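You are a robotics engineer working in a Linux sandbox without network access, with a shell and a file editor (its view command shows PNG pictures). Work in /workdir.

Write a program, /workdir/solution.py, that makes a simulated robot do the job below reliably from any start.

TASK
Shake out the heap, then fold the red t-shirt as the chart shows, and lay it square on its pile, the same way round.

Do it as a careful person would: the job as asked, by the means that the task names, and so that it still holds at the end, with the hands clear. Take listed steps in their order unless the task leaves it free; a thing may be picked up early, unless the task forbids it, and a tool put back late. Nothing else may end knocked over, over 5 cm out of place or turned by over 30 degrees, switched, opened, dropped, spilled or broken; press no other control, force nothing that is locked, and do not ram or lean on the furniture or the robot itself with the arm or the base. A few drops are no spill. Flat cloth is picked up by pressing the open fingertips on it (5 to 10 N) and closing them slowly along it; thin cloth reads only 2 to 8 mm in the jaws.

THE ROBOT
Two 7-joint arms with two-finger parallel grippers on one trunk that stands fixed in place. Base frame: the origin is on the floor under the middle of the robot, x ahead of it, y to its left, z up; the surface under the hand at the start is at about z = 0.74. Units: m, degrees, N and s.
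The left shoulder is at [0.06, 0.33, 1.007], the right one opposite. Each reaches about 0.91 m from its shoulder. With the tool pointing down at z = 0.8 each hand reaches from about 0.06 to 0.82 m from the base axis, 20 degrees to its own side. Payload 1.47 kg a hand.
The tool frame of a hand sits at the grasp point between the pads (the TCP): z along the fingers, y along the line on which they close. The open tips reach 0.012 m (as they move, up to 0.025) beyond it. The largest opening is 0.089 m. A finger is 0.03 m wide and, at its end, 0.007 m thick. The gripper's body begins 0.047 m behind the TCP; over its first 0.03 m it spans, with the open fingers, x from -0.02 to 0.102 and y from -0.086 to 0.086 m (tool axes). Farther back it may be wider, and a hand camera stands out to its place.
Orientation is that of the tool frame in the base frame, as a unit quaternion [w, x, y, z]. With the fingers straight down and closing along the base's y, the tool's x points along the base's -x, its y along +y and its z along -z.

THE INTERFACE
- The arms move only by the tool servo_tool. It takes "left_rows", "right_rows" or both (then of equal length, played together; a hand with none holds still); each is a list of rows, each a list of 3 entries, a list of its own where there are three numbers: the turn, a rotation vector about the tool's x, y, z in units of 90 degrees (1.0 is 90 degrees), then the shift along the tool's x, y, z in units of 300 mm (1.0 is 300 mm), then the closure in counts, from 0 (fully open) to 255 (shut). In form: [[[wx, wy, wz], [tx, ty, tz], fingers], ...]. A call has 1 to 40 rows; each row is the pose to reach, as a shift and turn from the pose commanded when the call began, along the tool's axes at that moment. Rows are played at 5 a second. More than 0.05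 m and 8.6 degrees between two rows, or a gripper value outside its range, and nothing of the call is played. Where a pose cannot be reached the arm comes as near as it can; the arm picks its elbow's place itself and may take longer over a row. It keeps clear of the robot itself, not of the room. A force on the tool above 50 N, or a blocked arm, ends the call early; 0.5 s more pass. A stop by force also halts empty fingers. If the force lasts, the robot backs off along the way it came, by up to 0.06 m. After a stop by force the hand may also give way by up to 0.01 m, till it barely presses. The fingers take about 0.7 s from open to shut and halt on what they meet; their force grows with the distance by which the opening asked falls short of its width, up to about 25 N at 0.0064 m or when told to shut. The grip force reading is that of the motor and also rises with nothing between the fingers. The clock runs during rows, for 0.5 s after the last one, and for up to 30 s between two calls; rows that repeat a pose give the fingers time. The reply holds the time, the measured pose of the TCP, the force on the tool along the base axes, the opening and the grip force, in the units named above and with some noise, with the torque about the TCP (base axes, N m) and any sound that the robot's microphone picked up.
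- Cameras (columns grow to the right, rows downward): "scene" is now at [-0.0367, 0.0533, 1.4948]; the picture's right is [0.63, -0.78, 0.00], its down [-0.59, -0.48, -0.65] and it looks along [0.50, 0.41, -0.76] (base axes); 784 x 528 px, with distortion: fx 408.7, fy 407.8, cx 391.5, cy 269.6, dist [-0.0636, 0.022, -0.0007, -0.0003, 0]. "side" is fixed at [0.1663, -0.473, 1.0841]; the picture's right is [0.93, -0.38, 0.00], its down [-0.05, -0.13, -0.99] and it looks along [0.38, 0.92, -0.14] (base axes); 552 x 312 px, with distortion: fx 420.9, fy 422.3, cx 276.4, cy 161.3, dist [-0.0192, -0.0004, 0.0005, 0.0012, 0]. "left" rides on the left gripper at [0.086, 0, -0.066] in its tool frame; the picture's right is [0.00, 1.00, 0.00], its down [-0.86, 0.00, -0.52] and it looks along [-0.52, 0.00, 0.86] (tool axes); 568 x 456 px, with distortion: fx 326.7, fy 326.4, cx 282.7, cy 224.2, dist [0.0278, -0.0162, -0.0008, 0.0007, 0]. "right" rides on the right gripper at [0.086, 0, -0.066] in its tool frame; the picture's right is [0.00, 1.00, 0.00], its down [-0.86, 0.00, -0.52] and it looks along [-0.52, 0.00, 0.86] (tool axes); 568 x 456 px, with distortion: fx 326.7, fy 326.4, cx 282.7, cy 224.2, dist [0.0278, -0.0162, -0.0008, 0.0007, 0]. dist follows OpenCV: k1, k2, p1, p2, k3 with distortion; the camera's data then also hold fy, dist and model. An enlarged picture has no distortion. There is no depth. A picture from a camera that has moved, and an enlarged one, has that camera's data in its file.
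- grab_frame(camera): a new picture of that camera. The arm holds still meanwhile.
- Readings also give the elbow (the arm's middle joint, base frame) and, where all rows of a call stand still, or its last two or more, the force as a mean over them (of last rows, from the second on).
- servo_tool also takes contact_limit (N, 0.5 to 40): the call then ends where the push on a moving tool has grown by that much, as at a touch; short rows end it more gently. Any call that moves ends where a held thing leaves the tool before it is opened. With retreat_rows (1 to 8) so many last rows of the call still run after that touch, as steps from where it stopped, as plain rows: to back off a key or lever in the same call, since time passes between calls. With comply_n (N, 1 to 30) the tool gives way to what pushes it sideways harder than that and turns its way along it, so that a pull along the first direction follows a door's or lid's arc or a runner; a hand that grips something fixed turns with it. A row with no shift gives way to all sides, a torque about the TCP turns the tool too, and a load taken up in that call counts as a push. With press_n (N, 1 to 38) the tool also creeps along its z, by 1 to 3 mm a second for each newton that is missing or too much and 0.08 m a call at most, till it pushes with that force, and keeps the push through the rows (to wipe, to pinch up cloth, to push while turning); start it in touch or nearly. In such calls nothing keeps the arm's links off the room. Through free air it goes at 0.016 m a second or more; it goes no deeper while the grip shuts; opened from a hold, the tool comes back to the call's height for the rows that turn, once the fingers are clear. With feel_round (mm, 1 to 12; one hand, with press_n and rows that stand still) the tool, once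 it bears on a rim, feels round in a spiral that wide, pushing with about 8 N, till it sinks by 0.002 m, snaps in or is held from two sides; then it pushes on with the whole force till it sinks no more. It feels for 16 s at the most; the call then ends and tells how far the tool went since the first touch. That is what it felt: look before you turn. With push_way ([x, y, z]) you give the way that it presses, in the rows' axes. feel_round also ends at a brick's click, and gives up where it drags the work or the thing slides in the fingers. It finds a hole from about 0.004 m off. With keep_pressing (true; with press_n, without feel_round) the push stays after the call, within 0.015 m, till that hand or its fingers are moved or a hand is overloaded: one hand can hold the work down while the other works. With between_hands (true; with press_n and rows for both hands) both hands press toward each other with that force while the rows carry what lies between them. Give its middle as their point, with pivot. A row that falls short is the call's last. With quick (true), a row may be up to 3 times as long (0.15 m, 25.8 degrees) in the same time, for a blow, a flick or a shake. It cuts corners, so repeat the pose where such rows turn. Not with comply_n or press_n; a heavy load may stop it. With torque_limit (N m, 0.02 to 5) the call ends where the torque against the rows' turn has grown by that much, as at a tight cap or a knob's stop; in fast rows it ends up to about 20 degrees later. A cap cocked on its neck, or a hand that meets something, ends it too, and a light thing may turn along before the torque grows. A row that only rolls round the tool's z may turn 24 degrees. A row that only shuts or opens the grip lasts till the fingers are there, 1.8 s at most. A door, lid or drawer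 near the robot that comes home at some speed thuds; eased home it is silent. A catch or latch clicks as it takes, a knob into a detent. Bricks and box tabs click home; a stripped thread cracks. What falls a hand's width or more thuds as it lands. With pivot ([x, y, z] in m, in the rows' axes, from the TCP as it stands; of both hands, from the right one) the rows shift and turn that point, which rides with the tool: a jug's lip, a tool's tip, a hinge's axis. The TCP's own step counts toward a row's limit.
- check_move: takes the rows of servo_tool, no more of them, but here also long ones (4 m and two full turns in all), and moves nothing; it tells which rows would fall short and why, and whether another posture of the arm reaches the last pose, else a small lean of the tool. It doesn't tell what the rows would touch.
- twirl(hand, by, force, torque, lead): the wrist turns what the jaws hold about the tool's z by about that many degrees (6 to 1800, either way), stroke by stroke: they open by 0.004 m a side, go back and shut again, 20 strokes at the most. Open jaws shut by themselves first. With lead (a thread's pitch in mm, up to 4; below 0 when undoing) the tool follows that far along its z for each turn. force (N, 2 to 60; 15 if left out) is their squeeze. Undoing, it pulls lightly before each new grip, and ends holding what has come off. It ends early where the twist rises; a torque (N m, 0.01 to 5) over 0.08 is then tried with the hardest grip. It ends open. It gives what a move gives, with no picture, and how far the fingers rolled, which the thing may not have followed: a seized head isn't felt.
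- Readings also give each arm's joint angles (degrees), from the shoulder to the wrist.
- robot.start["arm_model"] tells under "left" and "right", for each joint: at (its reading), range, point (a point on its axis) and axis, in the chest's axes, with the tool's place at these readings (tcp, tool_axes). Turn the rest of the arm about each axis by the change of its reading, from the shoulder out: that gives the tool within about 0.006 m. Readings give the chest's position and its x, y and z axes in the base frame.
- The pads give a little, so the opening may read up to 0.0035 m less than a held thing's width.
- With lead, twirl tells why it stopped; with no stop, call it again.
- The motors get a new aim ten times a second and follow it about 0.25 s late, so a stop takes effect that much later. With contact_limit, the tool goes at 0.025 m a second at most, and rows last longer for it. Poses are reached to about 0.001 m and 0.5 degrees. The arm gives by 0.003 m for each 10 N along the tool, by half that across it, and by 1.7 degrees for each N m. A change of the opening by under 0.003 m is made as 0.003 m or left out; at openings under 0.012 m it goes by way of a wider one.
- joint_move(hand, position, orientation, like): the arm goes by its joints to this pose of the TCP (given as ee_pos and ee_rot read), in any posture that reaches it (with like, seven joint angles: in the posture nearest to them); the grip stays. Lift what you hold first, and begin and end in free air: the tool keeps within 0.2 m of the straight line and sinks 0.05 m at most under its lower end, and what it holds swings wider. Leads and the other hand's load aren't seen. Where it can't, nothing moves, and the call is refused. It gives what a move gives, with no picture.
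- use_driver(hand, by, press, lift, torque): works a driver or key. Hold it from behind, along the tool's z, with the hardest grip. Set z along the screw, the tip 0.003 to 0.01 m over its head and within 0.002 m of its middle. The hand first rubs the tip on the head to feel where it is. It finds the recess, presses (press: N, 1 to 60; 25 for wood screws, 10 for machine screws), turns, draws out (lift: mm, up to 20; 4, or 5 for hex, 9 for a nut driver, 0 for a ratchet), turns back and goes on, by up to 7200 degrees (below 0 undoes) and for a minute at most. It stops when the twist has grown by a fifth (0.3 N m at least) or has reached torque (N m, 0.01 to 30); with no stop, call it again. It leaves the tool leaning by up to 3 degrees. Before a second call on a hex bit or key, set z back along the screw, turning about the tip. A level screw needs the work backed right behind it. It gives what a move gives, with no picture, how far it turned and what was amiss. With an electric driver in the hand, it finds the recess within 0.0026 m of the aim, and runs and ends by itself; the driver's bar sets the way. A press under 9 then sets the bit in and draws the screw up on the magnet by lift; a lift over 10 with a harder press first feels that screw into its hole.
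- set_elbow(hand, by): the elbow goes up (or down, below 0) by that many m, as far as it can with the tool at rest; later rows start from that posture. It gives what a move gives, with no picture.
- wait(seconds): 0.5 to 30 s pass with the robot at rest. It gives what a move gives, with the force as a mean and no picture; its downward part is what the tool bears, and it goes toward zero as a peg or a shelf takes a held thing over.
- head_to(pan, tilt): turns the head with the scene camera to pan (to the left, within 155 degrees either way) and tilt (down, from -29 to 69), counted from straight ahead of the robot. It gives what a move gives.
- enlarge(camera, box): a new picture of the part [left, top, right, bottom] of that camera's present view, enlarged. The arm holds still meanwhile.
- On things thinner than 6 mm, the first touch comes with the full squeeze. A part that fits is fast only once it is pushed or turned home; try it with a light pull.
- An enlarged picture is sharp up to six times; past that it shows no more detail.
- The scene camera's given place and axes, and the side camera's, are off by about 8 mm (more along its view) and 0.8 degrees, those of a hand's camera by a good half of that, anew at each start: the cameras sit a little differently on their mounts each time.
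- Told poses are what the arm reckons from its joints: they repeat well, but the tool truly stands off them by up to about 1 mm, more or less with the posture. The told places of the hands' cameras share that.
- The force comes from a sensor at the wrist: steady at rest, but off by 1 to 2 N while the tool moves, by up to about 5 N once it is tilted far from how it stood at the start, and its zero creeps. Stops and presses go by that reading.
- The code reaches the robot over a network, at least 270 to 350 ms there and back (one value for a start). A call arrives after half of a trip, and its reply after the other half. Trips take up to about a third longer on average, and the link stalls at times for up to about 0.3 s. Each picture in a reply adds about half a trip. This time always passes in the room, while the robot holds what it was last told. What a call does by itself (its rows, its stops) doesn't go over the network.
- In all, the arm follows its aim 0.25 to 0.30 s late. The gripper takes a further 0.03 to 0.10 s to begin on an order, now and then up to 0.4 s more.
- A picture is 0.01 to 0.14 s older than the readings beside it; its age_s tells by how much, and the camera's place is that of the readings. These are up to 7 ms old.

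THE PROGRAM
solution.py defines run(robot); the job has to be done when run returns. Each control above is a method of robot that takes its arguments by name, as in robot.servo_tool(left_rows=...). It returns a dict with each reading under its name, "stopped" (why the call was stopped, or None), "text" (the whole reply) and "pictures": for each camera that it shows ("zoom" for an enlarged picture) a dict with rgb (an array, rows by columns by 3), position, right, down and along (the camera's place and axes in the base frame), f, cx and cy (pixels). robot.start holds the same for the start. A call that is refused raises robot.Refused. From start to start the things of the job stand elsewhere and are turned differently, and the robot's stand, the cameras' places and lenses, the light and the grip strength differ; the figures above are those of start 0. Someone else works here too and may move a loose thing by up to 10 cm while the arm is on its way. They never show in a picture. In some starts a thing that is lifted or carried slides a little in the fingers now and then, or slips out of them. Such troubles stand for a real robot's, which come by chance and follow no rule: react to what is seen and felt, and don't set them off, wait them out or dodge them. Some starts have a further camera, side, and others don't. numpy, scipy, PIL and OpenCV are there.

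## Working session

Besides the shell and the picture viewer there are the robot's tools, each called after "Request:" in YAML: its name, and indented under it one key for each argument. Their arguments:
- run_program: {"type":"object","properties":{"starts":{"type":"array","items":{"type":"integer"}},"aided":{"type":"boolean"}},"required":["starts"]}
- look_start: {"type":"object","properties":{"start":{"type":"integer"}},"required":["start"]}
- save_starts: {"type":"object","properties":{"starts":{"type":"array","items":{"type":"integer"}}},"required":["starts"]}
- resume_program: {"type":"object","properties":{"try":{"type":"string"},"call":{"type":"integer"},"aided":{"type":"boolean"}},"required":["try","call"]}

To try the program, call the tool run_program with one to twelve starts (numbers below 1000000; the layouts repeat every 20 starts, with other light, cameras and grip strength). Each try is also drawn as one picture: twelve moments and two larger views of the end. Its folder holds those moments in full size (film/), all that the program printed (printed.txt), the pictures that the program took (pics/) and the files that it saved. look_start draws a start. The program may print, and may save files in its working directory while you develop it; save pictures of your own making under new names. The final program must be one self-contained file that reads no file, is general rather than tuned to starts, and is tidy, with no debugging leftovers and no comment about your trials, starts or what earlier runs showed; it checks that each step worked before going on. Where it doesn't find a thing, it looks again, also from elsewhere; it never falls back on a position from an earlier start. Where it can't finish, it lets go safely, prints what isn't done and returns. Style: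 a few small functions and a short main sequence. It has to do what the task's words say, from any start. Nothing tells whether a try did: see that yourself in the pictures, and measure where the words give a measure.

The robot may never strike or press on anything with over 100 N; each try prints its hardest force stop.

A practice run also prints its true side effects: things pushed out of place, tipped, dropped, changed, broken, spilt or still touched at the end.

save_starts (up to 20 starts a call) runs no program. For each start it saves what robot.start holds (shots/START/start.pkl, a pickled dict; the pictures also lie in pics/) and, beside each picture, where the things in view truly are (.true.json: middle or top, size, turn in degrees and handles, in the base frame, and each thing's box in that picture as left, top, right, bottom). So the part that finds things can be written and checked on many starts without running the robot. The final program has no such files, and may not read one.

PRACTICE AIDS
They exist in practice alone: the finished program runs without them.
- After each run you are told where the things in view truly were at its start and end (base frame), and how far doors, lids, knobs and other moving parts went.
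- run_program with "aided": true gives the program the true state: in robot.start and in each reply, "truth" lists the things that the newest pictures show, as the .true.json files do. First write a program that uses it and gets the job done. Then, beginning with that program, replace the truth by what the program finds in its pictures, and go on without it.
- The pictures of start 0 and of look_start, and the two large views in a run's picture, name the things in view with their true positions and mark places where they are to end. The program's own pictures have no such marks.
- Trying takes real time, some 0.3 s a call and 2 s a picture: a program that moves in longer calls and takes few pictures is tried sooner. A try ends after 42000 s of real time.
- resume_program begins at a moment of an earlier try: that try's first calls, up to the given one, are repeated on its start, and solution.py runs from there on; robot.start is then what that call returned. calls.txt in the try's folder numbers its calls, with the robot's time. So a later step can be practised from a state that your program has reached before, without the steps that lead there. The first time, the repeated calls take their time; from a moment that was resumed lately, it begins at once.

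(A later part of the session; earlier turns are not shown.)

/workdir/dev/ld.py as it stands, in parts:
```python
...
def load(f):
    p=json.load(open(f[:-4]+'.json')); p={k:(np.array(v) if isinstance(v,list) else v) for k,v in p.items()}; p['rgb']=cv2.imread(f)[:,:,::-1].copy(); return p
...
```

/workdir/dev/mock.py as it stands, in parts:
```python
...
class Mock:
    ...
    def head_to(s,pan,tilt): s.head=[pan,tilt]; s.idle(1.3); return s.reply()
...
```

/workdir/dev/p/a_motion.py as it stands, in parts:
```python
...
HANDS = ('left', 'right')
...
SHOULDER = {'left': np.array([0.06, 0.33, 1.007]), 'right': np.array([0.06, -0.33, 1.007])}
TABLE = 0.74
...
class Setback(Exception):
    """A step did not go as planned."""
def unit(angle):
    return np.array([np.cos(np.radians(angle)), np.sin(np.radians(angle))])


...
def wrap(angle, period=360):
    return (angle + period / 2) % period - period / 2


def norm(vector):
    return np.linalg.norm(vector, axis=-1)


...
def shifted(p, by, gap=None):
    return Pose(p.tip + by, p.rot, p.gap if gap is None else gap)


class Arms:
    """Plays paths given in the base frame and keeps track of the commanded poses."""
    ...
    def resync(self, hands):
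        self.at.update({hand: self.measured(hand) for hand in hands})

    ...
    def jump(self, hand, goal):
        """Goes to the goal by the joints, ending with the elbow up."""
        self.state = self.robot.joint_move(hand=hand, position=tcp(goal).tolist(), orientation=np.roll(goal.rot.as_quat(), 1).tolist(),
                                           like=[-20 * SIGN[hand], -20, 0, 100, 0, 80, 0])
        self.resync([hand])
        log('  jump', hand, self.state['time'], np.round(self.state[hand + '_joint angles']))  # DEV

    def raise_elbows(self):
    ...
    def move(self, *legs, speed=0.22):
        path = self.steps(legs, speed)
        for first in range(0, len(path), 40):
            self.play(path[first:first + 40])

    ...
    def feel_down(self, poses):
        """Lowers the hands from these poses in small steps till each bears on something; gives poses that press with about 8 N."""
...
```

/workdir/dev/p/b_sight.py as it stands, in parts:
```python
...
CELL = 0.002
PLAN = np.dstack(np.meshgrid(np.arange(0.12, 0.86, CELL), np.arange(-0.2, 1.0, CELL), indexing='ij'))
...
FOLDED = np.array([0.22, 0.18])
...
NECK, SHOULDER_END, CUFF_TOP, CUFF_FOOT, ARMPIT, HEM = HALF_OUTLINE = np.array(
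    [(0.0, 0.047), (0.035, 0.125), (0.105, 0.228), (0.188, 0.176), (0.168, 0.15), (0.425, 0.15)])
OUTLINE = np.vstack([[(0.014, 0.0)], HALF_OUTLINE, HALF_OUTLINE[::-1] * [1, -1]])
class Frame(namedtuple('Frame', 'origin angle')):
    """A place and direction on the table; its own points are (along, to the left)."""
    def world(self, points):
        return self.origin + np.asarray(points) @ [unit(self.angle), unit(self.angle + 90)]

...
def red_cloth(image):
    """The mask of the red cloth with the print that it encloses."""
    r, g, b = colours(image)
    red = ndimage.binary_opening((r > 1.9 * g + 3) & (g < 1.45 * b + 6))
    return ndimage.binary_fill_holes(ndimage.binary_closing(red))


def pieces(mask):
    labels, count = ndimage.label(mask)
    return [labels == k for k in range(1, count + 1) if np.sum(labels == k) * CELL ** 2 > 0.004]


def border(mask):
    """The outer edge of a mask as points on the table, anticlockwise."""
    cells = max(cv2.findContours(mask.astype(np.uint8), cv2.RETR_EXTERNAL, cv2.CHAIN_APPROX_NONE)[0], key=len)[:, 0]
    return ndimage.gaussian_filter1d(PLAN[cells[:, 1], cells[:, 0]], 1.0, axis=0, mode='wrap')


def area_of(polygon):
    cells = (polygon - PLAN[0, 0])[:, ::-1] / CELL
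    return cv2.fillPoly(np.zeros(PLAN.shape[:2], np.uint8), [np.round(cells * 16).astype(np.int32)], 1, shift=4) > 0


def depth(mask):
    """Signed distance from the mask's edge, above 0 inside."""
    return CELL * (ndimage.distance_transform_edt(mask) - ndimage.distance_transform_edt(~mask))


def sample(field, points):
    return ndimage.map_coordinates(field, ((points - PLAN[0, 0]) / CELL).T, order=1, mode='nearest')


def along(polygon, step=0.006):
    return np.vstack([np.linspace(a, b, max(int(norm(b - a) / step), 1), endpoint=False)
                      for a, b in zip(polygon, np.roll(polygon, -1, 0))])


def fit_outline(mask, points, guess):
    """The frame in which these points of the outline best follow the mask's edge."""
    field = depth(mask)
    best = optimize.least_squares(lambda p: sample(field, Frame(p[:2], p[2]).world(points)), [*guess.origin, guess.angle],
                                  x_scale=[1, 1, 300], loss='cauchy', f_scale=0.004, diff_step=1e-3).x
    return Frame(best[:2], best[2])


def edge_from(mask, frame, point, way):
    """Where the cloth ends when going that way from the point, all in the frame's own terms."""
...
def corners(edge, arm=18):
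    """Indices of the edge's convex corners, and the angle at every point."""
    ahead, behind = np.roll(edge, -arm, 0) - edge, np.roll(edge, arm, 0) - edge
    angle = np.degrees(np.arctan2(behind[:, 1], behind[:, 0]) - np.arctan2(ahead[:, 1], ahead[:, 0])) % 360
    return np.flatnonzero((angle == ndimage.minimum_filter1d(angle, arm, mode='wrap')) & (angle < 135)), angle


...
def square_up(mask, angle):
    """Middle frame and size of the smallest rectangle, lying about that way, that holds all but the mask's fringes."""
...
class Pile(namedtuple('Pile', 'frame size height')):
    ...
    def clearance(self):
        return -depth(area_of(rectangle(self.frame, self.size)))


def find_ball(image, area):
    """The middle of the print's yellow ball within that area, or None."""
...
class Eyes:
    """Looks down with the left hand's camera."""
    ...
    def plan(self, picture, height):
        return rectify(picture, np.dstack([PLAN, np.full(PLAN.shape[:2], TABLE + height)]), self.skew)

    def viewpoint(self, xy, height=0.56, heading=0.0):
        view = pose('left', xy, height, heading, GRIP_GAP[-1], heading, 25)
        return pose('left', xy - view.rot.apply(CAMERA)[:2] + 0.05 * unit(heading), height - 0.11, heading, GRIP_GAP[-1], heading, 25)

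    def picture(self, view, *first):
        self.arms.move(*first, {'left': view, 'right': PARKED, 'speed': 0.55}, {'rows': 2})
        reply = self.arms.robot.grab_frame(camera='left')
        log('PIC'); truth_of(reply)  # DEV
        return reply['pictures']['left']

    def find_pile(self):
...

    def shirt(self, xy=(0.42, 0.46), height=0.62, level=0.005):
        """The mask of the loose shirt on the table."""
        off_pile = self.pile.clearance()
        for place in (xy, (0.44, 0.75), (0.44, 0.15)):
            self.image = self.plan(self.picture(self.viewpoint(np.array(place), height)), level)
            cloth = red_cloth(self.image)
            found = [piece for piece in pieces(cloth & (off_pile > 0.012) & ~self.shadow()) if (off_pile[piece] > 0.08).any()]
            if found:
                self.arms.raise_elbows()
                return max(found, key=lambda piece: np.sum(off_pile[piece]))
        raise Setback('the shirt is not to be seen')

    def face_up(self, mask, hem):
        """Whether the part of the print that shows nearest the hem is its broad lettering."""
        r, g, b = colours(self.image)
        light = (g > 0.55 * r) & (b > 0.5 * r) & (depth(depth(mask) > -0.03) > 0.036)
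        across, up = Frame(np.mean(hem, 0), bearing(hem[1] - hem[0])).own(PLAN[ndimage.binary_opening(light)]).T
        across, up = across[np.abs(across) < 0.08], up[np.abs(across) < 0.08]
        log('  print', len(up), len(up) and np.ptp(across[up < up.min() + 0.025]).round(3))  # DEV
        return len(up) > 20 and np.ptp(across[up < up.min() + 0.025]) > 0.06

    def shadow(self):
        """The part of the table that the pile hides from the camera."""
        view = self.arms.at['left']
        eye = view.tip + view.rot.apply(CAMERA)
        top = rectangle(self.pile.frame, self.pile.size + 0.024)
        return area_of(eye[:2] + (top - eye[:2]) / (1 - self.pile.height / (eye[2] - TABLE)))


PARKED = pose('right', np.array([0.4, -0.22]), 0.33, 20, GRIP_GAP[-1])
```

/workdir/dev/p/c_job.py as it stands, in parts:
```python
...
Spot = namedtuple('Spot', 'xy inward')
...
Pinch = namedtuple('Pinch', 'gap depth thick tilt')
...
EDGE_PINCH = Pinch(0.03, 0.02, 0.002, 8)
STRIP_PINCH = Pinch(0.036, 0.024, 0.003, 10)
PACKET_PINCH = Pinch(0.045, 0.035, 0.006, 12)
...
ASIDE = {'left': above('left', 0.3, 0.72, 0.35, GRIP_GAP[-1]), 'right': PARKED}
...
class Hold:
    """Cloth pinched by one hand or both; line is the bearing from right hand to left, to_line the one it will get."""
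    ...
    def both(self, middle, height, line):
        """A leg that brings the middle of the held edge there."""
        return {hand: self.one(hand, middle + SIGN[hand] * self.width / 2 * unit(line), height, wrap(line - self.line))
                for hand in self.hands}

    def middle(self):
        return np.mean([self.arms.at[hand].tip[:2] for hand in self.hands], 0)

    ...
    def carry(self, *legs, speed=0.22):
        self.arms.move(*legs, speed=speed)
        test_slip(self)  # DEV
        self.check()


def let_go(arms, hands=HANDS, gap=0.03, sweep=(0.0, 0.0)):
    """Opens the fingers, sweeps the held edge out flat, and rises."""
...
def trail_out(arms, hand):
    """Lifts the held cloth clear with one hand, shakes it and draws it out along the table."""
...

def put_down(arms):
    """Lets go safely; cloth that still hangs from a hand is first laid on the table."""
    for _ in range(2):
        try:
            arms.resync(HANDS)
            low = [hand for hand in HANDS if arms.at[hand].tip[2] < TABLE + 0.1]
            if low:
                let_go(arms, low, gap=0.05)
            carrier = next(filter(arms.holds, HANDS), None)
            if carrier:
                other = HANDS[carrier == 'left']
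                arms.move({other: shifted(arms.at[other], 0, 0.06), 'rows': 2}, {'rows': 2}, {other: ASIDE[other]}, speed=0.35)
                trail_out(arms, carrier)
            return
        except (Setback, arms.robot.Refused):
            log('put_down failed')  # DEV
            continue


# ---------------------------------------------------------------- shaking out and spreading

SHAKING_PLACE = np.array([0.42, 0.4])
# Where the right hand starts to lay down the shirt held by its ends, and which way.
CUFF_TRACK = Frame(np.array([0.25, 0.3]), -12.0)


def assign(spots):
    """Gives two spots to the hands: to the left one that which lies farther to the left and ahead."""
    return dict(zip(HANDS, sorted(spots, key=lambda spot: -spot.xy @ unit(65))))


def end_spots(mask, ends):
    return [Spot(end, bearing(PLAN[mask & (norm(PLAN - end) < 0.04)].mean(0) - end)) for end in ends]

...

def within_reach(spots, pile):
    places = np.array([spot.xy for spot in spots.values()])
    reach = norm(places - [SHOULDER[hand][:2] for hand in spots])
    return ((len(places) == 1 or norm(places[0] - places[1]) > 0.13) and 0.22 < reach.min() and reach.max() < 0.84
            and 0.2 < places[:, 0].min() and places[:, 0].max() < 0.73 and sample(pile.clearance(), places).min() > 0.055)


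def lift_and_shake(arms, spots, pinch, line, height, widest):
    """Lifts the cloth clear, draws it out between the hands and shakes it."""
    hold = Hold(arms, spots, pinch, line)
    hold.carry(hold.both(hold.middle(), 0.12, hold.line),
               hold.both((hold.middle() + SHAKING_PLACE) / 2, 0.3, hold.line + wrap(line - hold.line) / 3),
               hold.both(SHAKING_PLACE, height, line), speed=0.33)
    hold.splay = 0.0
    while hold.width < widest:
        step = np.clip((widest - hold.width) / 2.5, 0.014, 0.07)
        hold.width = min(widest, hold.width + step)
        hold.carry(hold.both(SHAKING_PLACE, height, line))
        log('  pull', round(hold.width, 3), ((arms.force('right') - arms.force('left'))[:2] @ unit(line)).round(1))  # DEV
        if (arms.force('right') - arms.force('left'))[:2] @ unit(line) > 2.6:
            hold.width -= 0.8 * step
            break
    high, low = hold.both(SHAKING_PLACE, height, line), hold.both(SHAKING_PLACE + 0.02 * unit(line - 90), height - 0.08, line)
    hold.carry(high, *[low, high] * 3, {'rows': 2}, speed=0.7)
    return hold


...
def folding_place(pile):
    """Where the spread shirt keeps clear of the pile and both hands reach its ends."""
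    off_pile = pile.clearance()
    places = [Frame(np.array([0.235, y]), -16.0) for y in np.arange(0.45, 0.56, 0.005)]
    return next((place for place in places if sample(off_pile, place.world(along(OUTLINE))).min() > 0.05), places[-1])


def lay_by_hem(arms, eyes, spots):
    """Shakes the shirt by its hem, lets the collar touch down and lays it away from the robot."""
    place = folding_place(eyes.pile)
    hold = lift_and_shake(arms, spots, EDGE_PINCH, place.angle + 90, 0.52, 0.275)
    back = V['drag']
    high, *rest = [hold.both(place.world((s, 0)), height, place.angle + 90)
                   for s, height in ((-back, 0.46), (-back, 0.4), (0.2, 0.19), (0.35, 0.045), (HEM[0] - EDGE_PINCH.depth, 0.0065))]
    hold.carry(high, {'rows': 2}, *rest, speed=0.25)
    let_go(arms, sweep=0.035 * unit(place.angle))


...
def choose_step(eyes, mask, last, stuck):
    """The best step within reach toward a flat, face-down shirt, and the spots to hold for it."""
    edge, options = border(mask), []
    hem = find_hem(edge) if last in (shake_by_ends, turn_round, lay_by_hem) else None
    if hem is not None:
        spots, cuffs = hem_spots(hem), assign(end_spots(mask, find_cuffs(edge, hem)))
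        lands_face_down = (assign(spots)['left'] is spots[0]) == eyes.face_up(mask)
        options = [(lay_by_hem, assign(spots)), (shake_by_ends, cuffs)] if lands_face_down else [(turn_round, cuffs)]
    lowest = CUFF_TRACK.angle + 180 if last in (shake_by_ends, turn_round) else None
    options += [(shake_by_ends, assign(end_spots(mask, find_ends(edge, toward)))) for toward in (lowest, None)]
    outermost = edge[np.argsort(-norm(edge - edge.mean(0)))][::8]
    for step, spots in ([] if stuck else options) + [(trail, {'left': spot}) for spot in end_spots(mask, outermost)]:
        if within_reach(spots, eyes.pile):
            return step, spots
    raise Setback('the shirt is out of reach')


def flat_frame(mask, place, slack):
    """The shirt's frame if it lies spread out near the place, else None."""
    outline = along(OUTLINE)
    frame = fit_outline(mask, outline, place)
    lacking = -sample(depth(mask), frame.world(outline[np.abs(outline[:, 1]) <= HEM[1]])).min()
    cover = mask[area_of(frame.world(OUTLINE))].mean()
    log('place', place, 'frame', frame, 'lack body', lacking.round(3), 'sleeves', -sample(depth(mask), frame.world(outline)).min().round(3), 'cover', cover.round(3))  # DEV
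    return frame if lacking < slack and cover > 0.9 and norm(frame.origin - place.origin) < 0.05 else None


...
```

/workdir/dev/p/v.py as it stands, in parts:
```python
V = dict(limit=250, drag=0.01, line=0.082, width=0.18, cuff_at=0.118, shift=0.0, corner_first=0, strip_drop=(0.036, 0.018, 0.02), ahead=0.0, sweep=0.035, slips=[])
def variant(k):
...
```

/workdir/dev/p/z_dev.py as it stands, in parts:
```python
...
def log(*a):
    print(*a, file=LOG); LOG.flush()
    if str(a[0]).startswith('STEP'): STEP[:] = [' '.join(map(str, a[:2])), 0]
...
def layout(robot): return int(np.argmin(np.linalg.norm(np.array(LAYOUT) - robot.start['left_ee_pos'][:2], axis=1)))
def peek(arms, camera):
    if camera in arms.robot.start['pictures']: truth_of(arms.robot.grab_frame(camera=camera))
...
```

```bash
cd /workdir && python3 - <<'EOF'
def sub(f,a,b,n=1):
    s=open(f).read(); assert s.count(a)>=1,(f,a); open(f,'w').write(s.replace(a,b) if n==0 else s.replace(a,b,n))
A,B,C='dev/p/a_motion.py','dev/p/b_sight.py','dev/p/c_job.py'
sub(B,"up.min() + 0.025]) > 0.06\n","up.min() + 0.025]) > 0.066\n")
s=open(C).read()
a=s.index('def put_down'); b=s.index('# ---------------------------------------------------------------- shaking')
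s=s[:a]+'''def put_down(arms):
    """Lets go safely; cloth that still hangs from a hand is first laid on the table."""
    for blocked in range(3):
        try:
            arms.resync(HANDS)
            if blocked:
                arms.move({'right': shifted(arms.at['right'], [0.05, -0.05, 0.01])}, speed=0.1)
            for hand in reversed(HANDS):
                if arms.at[hand].tip[2] < TABLE + 0.1:
                    let_go(arms, [hand], gap=0.05)
            carrier = next(filter(arms.holds, HANDS), None)
            if carrier:
                other = HANDS[carrier == 'left']
                arms.move({other: shifted(arms.at[other], 0, 0.06), 'rows': 2}, {'rows': 2}, {other: ASIDE[other]}, speed=0.35)
                trail_out(arms, carrier)
            return
        except (Setback, arms.robot.Refused):
            log('put_down failed')  # DEV
            continue


def attempt(step, arms, *args):
    """Runs a step and tells whether it came to its end; if not, the cloth is put down."""
    try:
        step(arms, *args)
        return True
    except (Setback, arms.robot.Refused) as why:
        log('SETBACK', step.__name__, str(why)[:200])  # DEV
        put_down(arms)
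        return False


'''+s[b:]
s=s.replace("CUFF_TRACK = Frame(np.array([0.25, 0.3]), -12.0)","CUFF_TRACK = Frame(np.array([0.275, 0.295]), -12.0)")
a=s.index('def within_reach'); b=s.index('def lift_and_shake')
s=s[:a]+'''def within_reach(spots, pile):
    """Whether the hands get to these spots clear of each other, of the pile and of the table's ends."""
    places = np.array([spot.xy for spot in spots.values()])
    reach = norm(places - [SHOULDER[hand][:2] for hand in spots])
    under_left_arm = norm(places[-1] - SHOULDER['left'][:2]) < 0.19 + 0.8 * max(reach[0] - 0.55, 0)
    if len(places) == 2 and (under_left_arm or norm(places[0] - places[1]) < 0.13):
        return False
    return (0.22 < reach.min() and reach.max() < 0.84 and 0.2 < places[:, 0].min() and places[:, 0].max() < 0.73
            and sample(pile.clearance(), places).min() > 0.055)


'''+s[b:]
s=s.replace('''    back = V['drag']
    high, *rest = [hold.both(place.world((s, 0)), height, place.angle + 90)
                   for s, height in ((-back, 0.46), (-back, 0.4), (0.2, 0.19), (0.35, 0.045), (HEM[0] - EDGE_PINCH.depth, 0.0065))]
''','''    high, *rest = [hold.both(place.world((s, 0)), height, place.angle + 90)
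                   for s, height in ((-0.01, 0.46), (-0.01, 0.4), (0.2, 0.19), (0.35, 0.045), (HEM[0] - EDGE_PINCH.depth, 0.0065))]
''')
s=s.replace('''        lands_face_down = (assign(spots)['left'] is spots[0]) == eyes.face_up(mask)
''','''        lands_face_down = last is turn_round or (assign(spots)['left'] is spots[0]) == eyes.face_up(mask, hem)
''')
a=s.index('def flat_frame')
s=s[:a]+'''def flat_frame(eyes, mask, slack):
    """The shirt's frame if it lies spread out, face down, at the folding place; else None."""
    outline, place = along(OUTLINE), folding_place(eyes.pile)
    frame = fit_outline(mask, outline, place)
    lacking = -sample(depth(mask), frame.world(outline[np.abs(outline[:, 1]) <= HEM[1]])).min()
    cover = mask[area_of(frame.world(OUTLINE))].mean()
    log('place', place, 'frame', frame, 'lack body', lacking.round(3), 'sleeves', -sample(depth(mask), frame.world(outline)).min().round(3), 'cover', cover.round(3))  # DEV
    flat = lacking < slack and cover > 0.9 and norm(frame.origin - place.origin) < 0.05
    return frame if flat and not eyes.face_up(mask, frame.world([HEM * [1, -1], HEM])) else None


def spread(arms, eyes, tangled):
    """Shakes the shirt out till it lies flat and face down; gives its frame and mask."""
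    last, stalls, lays = None, 2 * tangled, 0
    if type(arms.robot).__name__ == 'Mock' and not tangled: last = shake_by_ends  # DEV
    for _ in range(16):
        mask = eyes.shirt()
        frame = flat_frame(eyes, mask, 0.02 + 0.005 * lays) if last is lay_by_hem else None
        if frame:
            return frame, mask
        if arms.state['time'] > V['limit']: raise SystemError('dev time limit')  # DEV
        step, spots = choose_step(eyes, mask, last, stalls >= 2)
        log('STEP', step.__name__ + str(_), {hand: (spot.xy, round(spot.inward)) for hand, spot in spots.items()})  # DEV
        stalls = 0 if step is trail else stalls + (step is last) * (2 if step is lay_by_hem else 0.5)
        lays += step is lay_by_hem
        last = step if attempt(step, arms, eyes, spots) else None
        stalls += last is None
    raise Setback('the shirt does not lie flat')


# ---------------------------------------------------------------- folding

SIDE_LINE = 0.086
STRIP = np.array([HEM[0], FOLDED[1]])


def fold_over(hold, goal, rise, height, sweep, line):
    """Carries the held edge in an arc to the goal and lets go."""
    start = hold.middle()
    hold.carry(*[hold.both(start + (goal - start) * (1 - np.cos(t)) / 2, 0.003 + (height - 0.003) * t / np.pi + rise * np.sin(t),
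                           hold.line + wrap(line - hold.line) * t / np.pi) for t in np.linspace(0, np.pi, 7)[1:]], speed=0.2)
    let_go(hold.arms, hold.hands, sweep=sweep)


def fold_in(arms, frame, edge, goal, height):
    """Pinches a point on the shirt's side and folds it over, so that it comes to lie at the goal (both in the frame's terms)."""
    side = np.sign(edge[1])
    hold = Hold(arms, {'left': Spot(frame.world(edge), frame.angle - 90 * side)}, EDGE_PINCH)
    goal = frame.world(np.add(goal, [0, side * EDGE_PINCH.depth]))
    log('fold_in', edge, frame.own(goal))  # DEV
    fold_over(hold, goal, 0.01 + norm(goal - hold.middle()) / 4, height, 0.023 * unit(frame.angle - 90 * side), hold.line)


def chest_width(mask, frame, side):
    """How far the cloth reaches to that side of the middle at the height of the sleeves."""
    return np.median([abs(edge_from(mask, frame, (s, 0.0), 90 * side)[1]) for s in np.arange(0.08, 0.19, 0.02)])


def next_flap(mask, frame, side, line):
    """The cuff, or after it the hem's corner, if it still lies out on that side, with its goal and the height there."""
    width = chest_width(mask, frame, side)
    if width > line + 0.04:
        cuff = edge_from(mask, frame, (0.118, 0.0), 90 * side)
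        return cuff, (cuff[0] + V['shift'], 2 * side * line - cuff[1]), 0.011 - 0.002 * side
    own = frame.own(border(mask))
    corner = edge_from(mask, frame, (own[np.argmax(own @ [1, side]), 0] - 0.017, 0.0), 90 * side)
    if abs(corner[1]) > width + 0.018:
        hem = edge_from(mask, frame, (0.3, 0.0), 0)[0]
        return corner, (hem - 0.017, side * (2 * width - 0.022) - corner[1]), 0.009
    return None


def widths(mask, frame):  # DEV
    own = frame.own(PLAN[mask])  # DEV
    for k in (1, -1): log('   widths', k, [round(1000 * float((own[np.abs(own[:, 0] - s) < 0.003, 1] * k).max(initial=0))) for s in np.arange(0.03, 0.43, 0.03)], 'ends', own[:, 0].min().round(3), own[:, 0].max().round(3))  # DEV


def fold_sides(arms, eyes, frame, mask):
    """Folds each side in with its sleeve; the second fold makes up for half of what the first is off."""
    outline, line = along(OUTLINE), SIDE_LINE
    for side in (1, -1):
        log('STEP side', side, frame, 'line', line)  # DEV
        for _ in range(4):
            flap = next_flap(mask, frame, side, line)
            if flap is None:
                break
            attempt(fold_in, arms, frame, *flap)
            mask = eyes.shirt()
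            frame = fit_outline(mask, outline[outline[:, 1] * side < 0.06], frame)
            widths(mask, frame)  # DEV
        width = chest_width(mask, frame, side)
        outline[:, 1] = np.minimum(outline[:, 1], width)
        line = SIDE_LINE - 0.002 + np.clip((SIDE_LINE + 0.002 - width) / 2, -0.005, 0.005)
    return frame.angle, mask


def folded_frame(mask, angle, size):
    """The shirt's middle frame if it is folded to about that size with nothing sticking out, else None."""
    frame, found = square_up(mask, angle)
    out = (np.abs(frame.own(PLAN[mask])) - found / 2).max(0)
    log('folded', frame, 'size', found, 'out', out, 'fill', (mask.sum() * CELL ** 2 / np.prod(found)).round(3))  # DEV
    return frame if np.abs(found - size).max() < 0.025 and out.max() < 0.02 else None


def hold_far_edge(arms, mask, frame, pinch):
    """Pinches the folded shirt's far edge near both its corners."""
    own = frame.own(PLAN[mask])
    right, left = np.percentile(own[own[:, 0] > own[:, 0].max() - 0.07, 1], [1, 99])
    spots = [Spot(frame.world(edge_from(mask, frame, (0.0, out), 0)), frame.angle + 180) for out in (left - 0.022, right + 0.022)]
    log('spots', [frame.own(s.xy) for s in spots])  # DEV
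    return Hold(arms, dict(zip(HANDS, spots)), pinch)


def hem_to_collar(arms, frame, mask):
    collar = frame.own(PLAN[mask])[:, 0].min()
    hold = hold_far_edge(arms, mask, frame, STRIP_PINCH)
    goal = frame.world((collar + 0.036 + STRIP_PINCH.depth, frame.own(hold.middle())[1]))
    hold.splay = 22.0
    fold_over(hold, goal, 0.14, 0.018, -0.02 * unit(frame.angle), 2 * frame.angle + 180 - hold.line)


def fold_hem(arms, eyes, angle, mask):
    """Folds the hem up to the collar, again if the shirt still lies as it did."""
    for _ in range(3):
        log('STEP hem fold')  # DEV
        frame = folded_frame(mask, angle, STRIP)
        if frame is None:
            raise Setback('the sides are not folded in neatly')
        if attempt(hem_to_collar, arms, frame, mask):
            return
        mask = eyes.shirt()
        if folded_frame(mask, angle, FOLDED):
            return
    raise Setback('the hem is not folded up')


# ---------------------------------------------------------------- laying on the pile

def turn_onto_pile(arms, pile, frame, mask):
    """Lifts the packet by its fold, lets the collar touch down at the pile's far edge and lays it toward the robot."""
    collar = frame.own(PLAN[mask])[:, 0].min()
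    hold = hold_far_edge(arms, mask, frame, PACKET_PINCH)
    start, inward = hold.middle(), -unit(frame.angle)
    held = frame.own(start)
    hang, line = held[0] - collar, pile.frame.angle + 180 - hold.line + frame.angle
    track = Frame(pile.frame.world((V['ahead'] - held[0], held[1])), line - 90)
    log('packet held', held, 'hang', hang, 'track', track)  # DEV

    def leg(s, height):
        return hold.both(track.world((s, 0.0)), pile.height + height, line)

    hold.carry(hold.both(start + 0.015 * inward, 0.07, hold.line), hold.both(start + 0.08 * inward, 0.19, hold.line),
               hold.both(start + 0.1 * inward, 0.31, hold.line), leg(hang + 0.01, hang + 0.055), {'rows': 2})
    hold.carry(leg(hang + 0.01, hang + 0.005), leg(0.58 * hang, 0.78 * hang), leg(0.2 * hang, 0.38 * hang), leg(0.0, 0.035), speed=0.16)
    arms.feel_down(leg(0.0, 0.03))
    let_go(arms, gap=0.04, sweep=-0.035 * unit(track.angle))


def lies_square(eyes):
    """Whether a shirt lies on top of the pile, print up, the same way round and true to its edges."""
    pile = eyes.pile
    image = eyes.plan(eyes.picture(eyes.viewpoint(pile.frame.origin, 0.55)), pile.height + 0.025)
    on_pile = pile.clearance() < 0
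    mask = max(pieces(red_cloth(image)), key=lambda piece: np.sum(piece & on_pile), default=on_pile)
    edges = np.percentile(pile.frame.own(PLAN[mask]), [0.3, 99.7], axis=0)
    ball = find_ball(image, mask)
    log('on pile', 'edges', edges.ravel(), 'ball', ball is not None and pile.frame.own(ball))  # DEV
    return ball is not None and pile.frame.own(ball)[0] < 0 and np.abs(np.abs(edges) - pile.size / 2).max() < 0.023


def take_off_pile(arms, pile):
    """Lifts whatever lies loose on the pile back onto the table."""
    Hold(arms, {'left': Spot(pile.frame.origin, 90.0)}, Pinch(0.05, 0.025, pile.height + 0.025, 0))
    trail_out(arms, 'left')


def lay_on_pile(arms, eyes, angle):
    """Turns the packet over onto the pile; one that comes to lie badly there is taken off again."""
    for _ in range(3):
        log('STEP packet')  # DEV
        eyes.find_pile()
        mask = eyes.shirt((0.36, 0.42), 0.5, 0.012)
        peek(arms, 'side')  # DEV
        frame = folded_frame(mask, angle, FOLDED)
        if frame is None:
            raise Setback('the shirt is not folded neatly')
        log('STEP turn')  # DEV
        if attempt(turn_onto_pile, arms, eyes.pile, frame, mask) or eyes.loose_shirt() is None:
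            log('STEP end')  # DEV
            square = lies_square(eyes)
            for camera in ('scene', 'side'): peek(arms, camera)  # DEV
            if square and not V['take_off']:
                return
            log('STEP take_off'); V['take_off'] = 0  # DEV
            attempt(take_off_pile, arms, eyes.pile)
            break
    raise Setback('the shirt is not on its pile')


def run(robot):
    V.update(variant(layout(robot))); log(layout(robot), V)  # DEV
    arms = Arms(robot)
    eyes = Eyes(arms)
    arms.jump('right', PARKED)
    arms.jump('left', eyes.viewpoint(np.array([0.4, 0.2]), 0.62))
    robot.head_to(pan=20, tilt=48)  # DEV
    for again in range(3):
        try:
            if eyes.pile is None:
                eyes.find_pile()
            frame, mask = spread(arms, eyes, tangled=again > 0)
            if again or V['slips'] and V['slips'][0] == 'stop': return  # DEV
            angle, mask = fold_sides(arms, eyes, frame, mask)
            fold_hem(arms, eyes, angle, mask)
            lay_on_pile(arms, eyes, angle)
            return
        except SystemError: return  # DEV
        except (Setback, robot.Refused) as why:
            trouble = why
            log('SETBACK', why)  # DEV
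            put_down(arms)
    print('Not done:', trouble)
'''
open(C,'w').write(s)
s=open(B).read()
a=s.index('    def shirt(self'); b=s.index('    def face_up')
s=s[:a]+'''    def loose_shirt(self, xy=(0.42, 0.46), height=0.62, level=0.005):
        """The mask of the shirt on the table as seen from over that place, or None."""
        self.image = self.plan(self.picture(self.viewpoint(np.array(xy), height)), level)
        self.arms.raise_elbows()
        off_pile = self.pile.clearance()
        found = [piece for piece in pieces(red_cloth(self.image) & (off_pile > 0.012) & ~self.shadow()) if off_pile[piece].max() > 0.08]
        return max(found, key=lambda piece: np.sum(off_pile[piece]), default=None)

    def shirt(self, *view):
        """The mask of the shirt on the table, looked for from further places if need be."""
        for place in (view, [(0.44, 0.75)], [(0.44, 0.15)]):
            mask = self.loose_shirt(*place)
            if mask is not None:
                return mask
        raise Setback('the shirt is not to be seen')

'''+s[b:]
open(B,'w').write(s)
EOF
python3 - <<'EOF'
import pickle,json,glob,numpy as np
out=[]
for k in range(20):
    t=json.load(open(glob.glob(f'/workdir/shots/{k}/pics/*scene*.true.json')[0])); t=t if isinstance(t,list) else t.get('things',t)
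    b=[x for x in t if x['name'].startswith(('shirt board'))]; out.append(b[0]['centre'][:2] if b else None)
print(out)
EOF
ls shots | tr '\n' ' '; for s in 20 21 33; do grep -m1 "truth pile" runs/012_start$s/log.txt; done; cat dev/mock.py | head -90
```

```text
[[0.47, 0.065], [0.396, 0.06], [0.462, 0.079], [0.358, 0.035], [0.471, 0.057], [0.46, 0.044], [0.41, 0.08], [0.458, 0.078], [0.488, 0.081], [0.395, 0.072], [0.48, 0.081], [0.386, 0.062], [0.4, 0.069], [0.468, 0.089], [0.424, 0.044], [0.501, 0.076], [0.363, 0.064], [0.473, 0.076], [0.43, 0.074], [0.487, 0.06]]
0 1 10 11 12 13 14 15 16 17 18 19 2 3 4 5 6 7 8 9       truth pile [([0.465, 0.06, 0.779], -86.0), ([0.477, 0.067, 0.758], -89.0), ([0.47, 0.065, 0.746], -87.0)]
      truth pile [([0.392, 0.055, 0.779], -74.0), ([0.402, 0.066, 0.758], -77.0), ([0.396, 0.06, 0.746], -75.0)]
      truth pile [([0.464, 0.084, 0.779], -80.0)]
"""Stand-in robot + cloth + cameras for development."""
import sys, os, pickle, json, runpy, time, numpy as np, cv2
sys.path.insert(0,'/workdir/dev')
from kin import *
from cloth import *
from scipy.spatial.transform import Slerp
H=('left','right')
GS=[0,80,130,170,210,255]
ext=lambda g:float(np.interp(g,GS,[0.0122,0.0208,0.0237,0.0249,0.0253,0.0245])); opn=lambda g:float(np.interp(g,GS,[0.089,0.061,0.0435,0.0296,0.0155,0]))
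g_of=lambda o:float(np.interp(-o,[-0.089,-0.061,-0.0435,-0.0296,-0.0155,0],GS))
def rz(a): return Rot.from_euler('z',a,degrees=True).as_matrix()
def texture():
    t=np.zeros((2,450,480,3),np.uint8); t[:]=(178,52,46); px=lambda p:np.int32(np.round(np.array(p)*[1000,-1000]+[240,10]))
    for k in (0,1):
        cv2.line(t[k],px((-.15,-.407)),px((.15,-.407)),(150,40,38),2); cv2.ellipse(t[k],px((0,0)),(62,55 if k==0 else 30),0,0,180,(150,40,38),2)
    cv2.fillPoly(t[0],[px([(-.023,-.085),(.023,-.085),(.01,-.137),(-.01,-.137)])],(225,210,195)); cv2.circle(t[0],px((0,-.147)),11,(205,165,50),-1)
    cv2.putText(t[0],'JUNIORS',px((-.042,-.192)),0,0.66,(220,195,180),3); return t
TEX=texture()
BOXT=i32([[0,1,3],[0,3,2],[4,5,7],[4,7,6],[0,1,5],[0,5,4],[2,3,7],[2,7,6],[0,2,6],[0,6,4],[1,3,7],[1,7,5]]); BOXV=np.array([[x,y,z] for z in(-1,1) for y in(-1,1) for x in(-1,1)],float)
def heap(c,seed):
    rng=np.random.default_rng(seed); X=c.P*[1,1,c.h*0.55]+[0,0.17,0.003]; like=seed<100
    if seed>=200:
        if seed%2: X=X*[-1,1,-1]+[0,0,0.006]
        return (X+[0,0.04,0])@rz(-105).T+[0.02,0.05,0]
    if seed%2 and not like: X=X*[-1,1,-1]+[0,0,0.006]
    c.set(X+ORG); c.boxes([]); go=lambda n:[c.advance() for _ in range(n)]
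    if like:
        ks=[np.linalg.norm(c.P[:,:2]-[k*0.2,-0.146+rng.uniform(-.02,.02)],axis=1)<0.016 for k in(-1,1)]
        for v,n in (((-0.01,0,0.3),120),((0,0,0),40),((-0.005,0.02,-0.3),112)):
            for k,m in zip((-1,1),ks): c.w[m]=0; c.kv[m,:3]=np.array(v)*[k,1,1]
            go(n)
    else:
        k=np.linalg.norm(c.P[:,:2]-[rng.uniform(-.1,.1),rng.uniform(-.3,-.1)],axis=1)<0.012; c.w[k]=0
        for v,n in ((0.3,110),(-0.25,100)): c.kv[k,2]=v; go(n)
    c.w[:]=1; c.kv[:]=0; go(100)
    X=c.X-ORG; X[:,:2]-=X[:,:2].mean(0); return X@rz(120).T
class Refused(Exception): pass
class Mock:
    Refused=Refused
    def __init__(s,i,seed=0,turn=None,state=None,slip=0,**kw):
        s.rng=np.random.default_rng(i*100+seed); s.start=pickle.load(open(f'/workdir/shots/{i%20}/start.pkl','rb')); s.pics0=s.start['pictures']; s.slip=slip
        s.things=json.load(open(f'/workdir/shots/{i%20}/pics/000_scene.true.json'))['things']
        s.pile=[t for t in s.things if t['name'].startswith(('folded','shirt board'))]
        s.c=Cloth(**{**dict(bend=0.012),**kw}); s.t=0; s.n=0; s.head=s.start['head pan, tilt']; s.head0=list(s.head); s.film=[]; s.maxf=0; s.calm=0; s.busy=0
        if state is None:
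            f=f'/workdir/dev/heap{seed}.npy'
            if not os.path.exists(f): np.save(f,heap(s.c,seed))
            if turn is None: turn=0
            state=np.load(f)@rz(turn).T+[0.44,0.43,0.74]
        s.c.set(state)
        s.q={h:np.array(s.start[h+'_joint angles']) for h in H}; s.cmd={h:fk(h,s.q[h]) for h in H}; s.cur={h:[np.r_[s.cmd[h][0],s.cmd[h][1].ravel()]]*2 for h in H}
        s.g={h:0. for h in H}; s.gc={h:0. for h in H}; s.held={h:None for h in H}; s.under={h:None for h in H}; s.gmax={h:255 for h in H}; s.fb={}
        s.cerr={k:(s.rng.normal(0,0.0025,3),Rot.from_rotvec(s.rng.normal(0,0.0045,3)).as_matrix()) for k in('left','right','scene','side')}
        s.pb=[(np.array(t['centre'])*[1,1,0]+[0,0,np.mean(t['foot_top_z'])],rz(t['yaw']),np.r_[t['size'][:2],np.ptp(t['foot_top_z'])]/2,np.zeros(3),0.6,True) for t in s.pile]
        s.start.update(s.reply()); s.start['pictures']={k:s.render(k) for k in s.pics0}
    def pose(s,h):
        a=s.cur[h][1]; U,_,V=np.linalg.svd(a[3:].reshape(3,3)); return a[:3].copy(),U@V
    def fingers(s,h):
        p,R=s.pose(h); o=opn(s.g[h]); L=ext(s.g[h])
        return [(p+R@[0,k*(o/2+0.0035),L-0.025],R,np.array([0.014,0.0035,0.025])) for k in(-1,1)]
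    def ground(s,p):
        z=0.74
        for o,R,hs,*_ in s.pb:
            if np.all(np.abs((p-o)@R)[:2]<hs[:2]): z=max(z,o[2]+hs[2])
        return z
    def low(s,h):
        pts=np.concatenate([o+(BOXV[4:]*hs)@R.T for o,R,hs in s.fingers(h)]); return min(p[2]-s.ground(p) for p in pts)
    def layers(s,ids):
        if not len(ids): return 0
        from scipy.sparse.csgraph import connected_components
        P=s.c.P[ids]*[1,1,0.1]; return connected_components(np.linalg.norm(P[:,None]-P,axis=2)<0.02)[0]
    def tick(s,aim):
        c=s.c; dt=0.01; s.t+=dt; X=None; bs=list(s.pb); c.kv[:]=0; near=False; c.lift=None
        for h in H:
            a,b=s.cur[h]; a=a+(np.r_[aim[h][0],aim[h][1].ravel()]-a)*0.1; b=b+(a-b)*0.1; s.cur[h]=[a,b]
            if X is None: X=c.X
            if s.held[h] is None and np.abs(X-b[:3]).max(1).min()>0.09:
                s.g[h]+=np.clip(s.gc[h]-s.g[h],-3.6,3.6); s.fb[h]=None
                if b[2]<0.83: s.maxf=max(s.maxf,-s.low(h)*3300)
                continue
            near=True; p,R=s.pose(h); g0=s.g[h]; s.g[h]=min(g0+np.clip(s.gc[h]-g0,-3.6,3.6),s.gmax[h]); g=s.g[h]; fb=s.fingers(h); old=s.fb.get(h) or fb; s.fb[h]=fb
            if p[2]<0.83: s.maxf=max(s.maxf,-s.low(h)*3300)
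            L=(X-p)@R; o=opn(g); e=ext(g)
            if g>g0 and s.held[h] is None:
                if s.under[h] is None:
                    s.under[h]=[]
                    for k in(-1,1):
                        m=(np.abs(L[:,0])<0.019)&(np.abs(L[:,1]*k-o/2-0.0035)<0.0075)&(L[:,2]>e-0.004)&(L[:,2]<e+0.03); ids=np.nonzero(m)[0]
                        tipz=(p+R@[0,k*(o/2+0.0035),e])[2]
                        ids=ids[X[ids,2]>tipz-0.012] if len(ids) and X[ids,2].max()>tipz-0.0035 else ids[:0]
```

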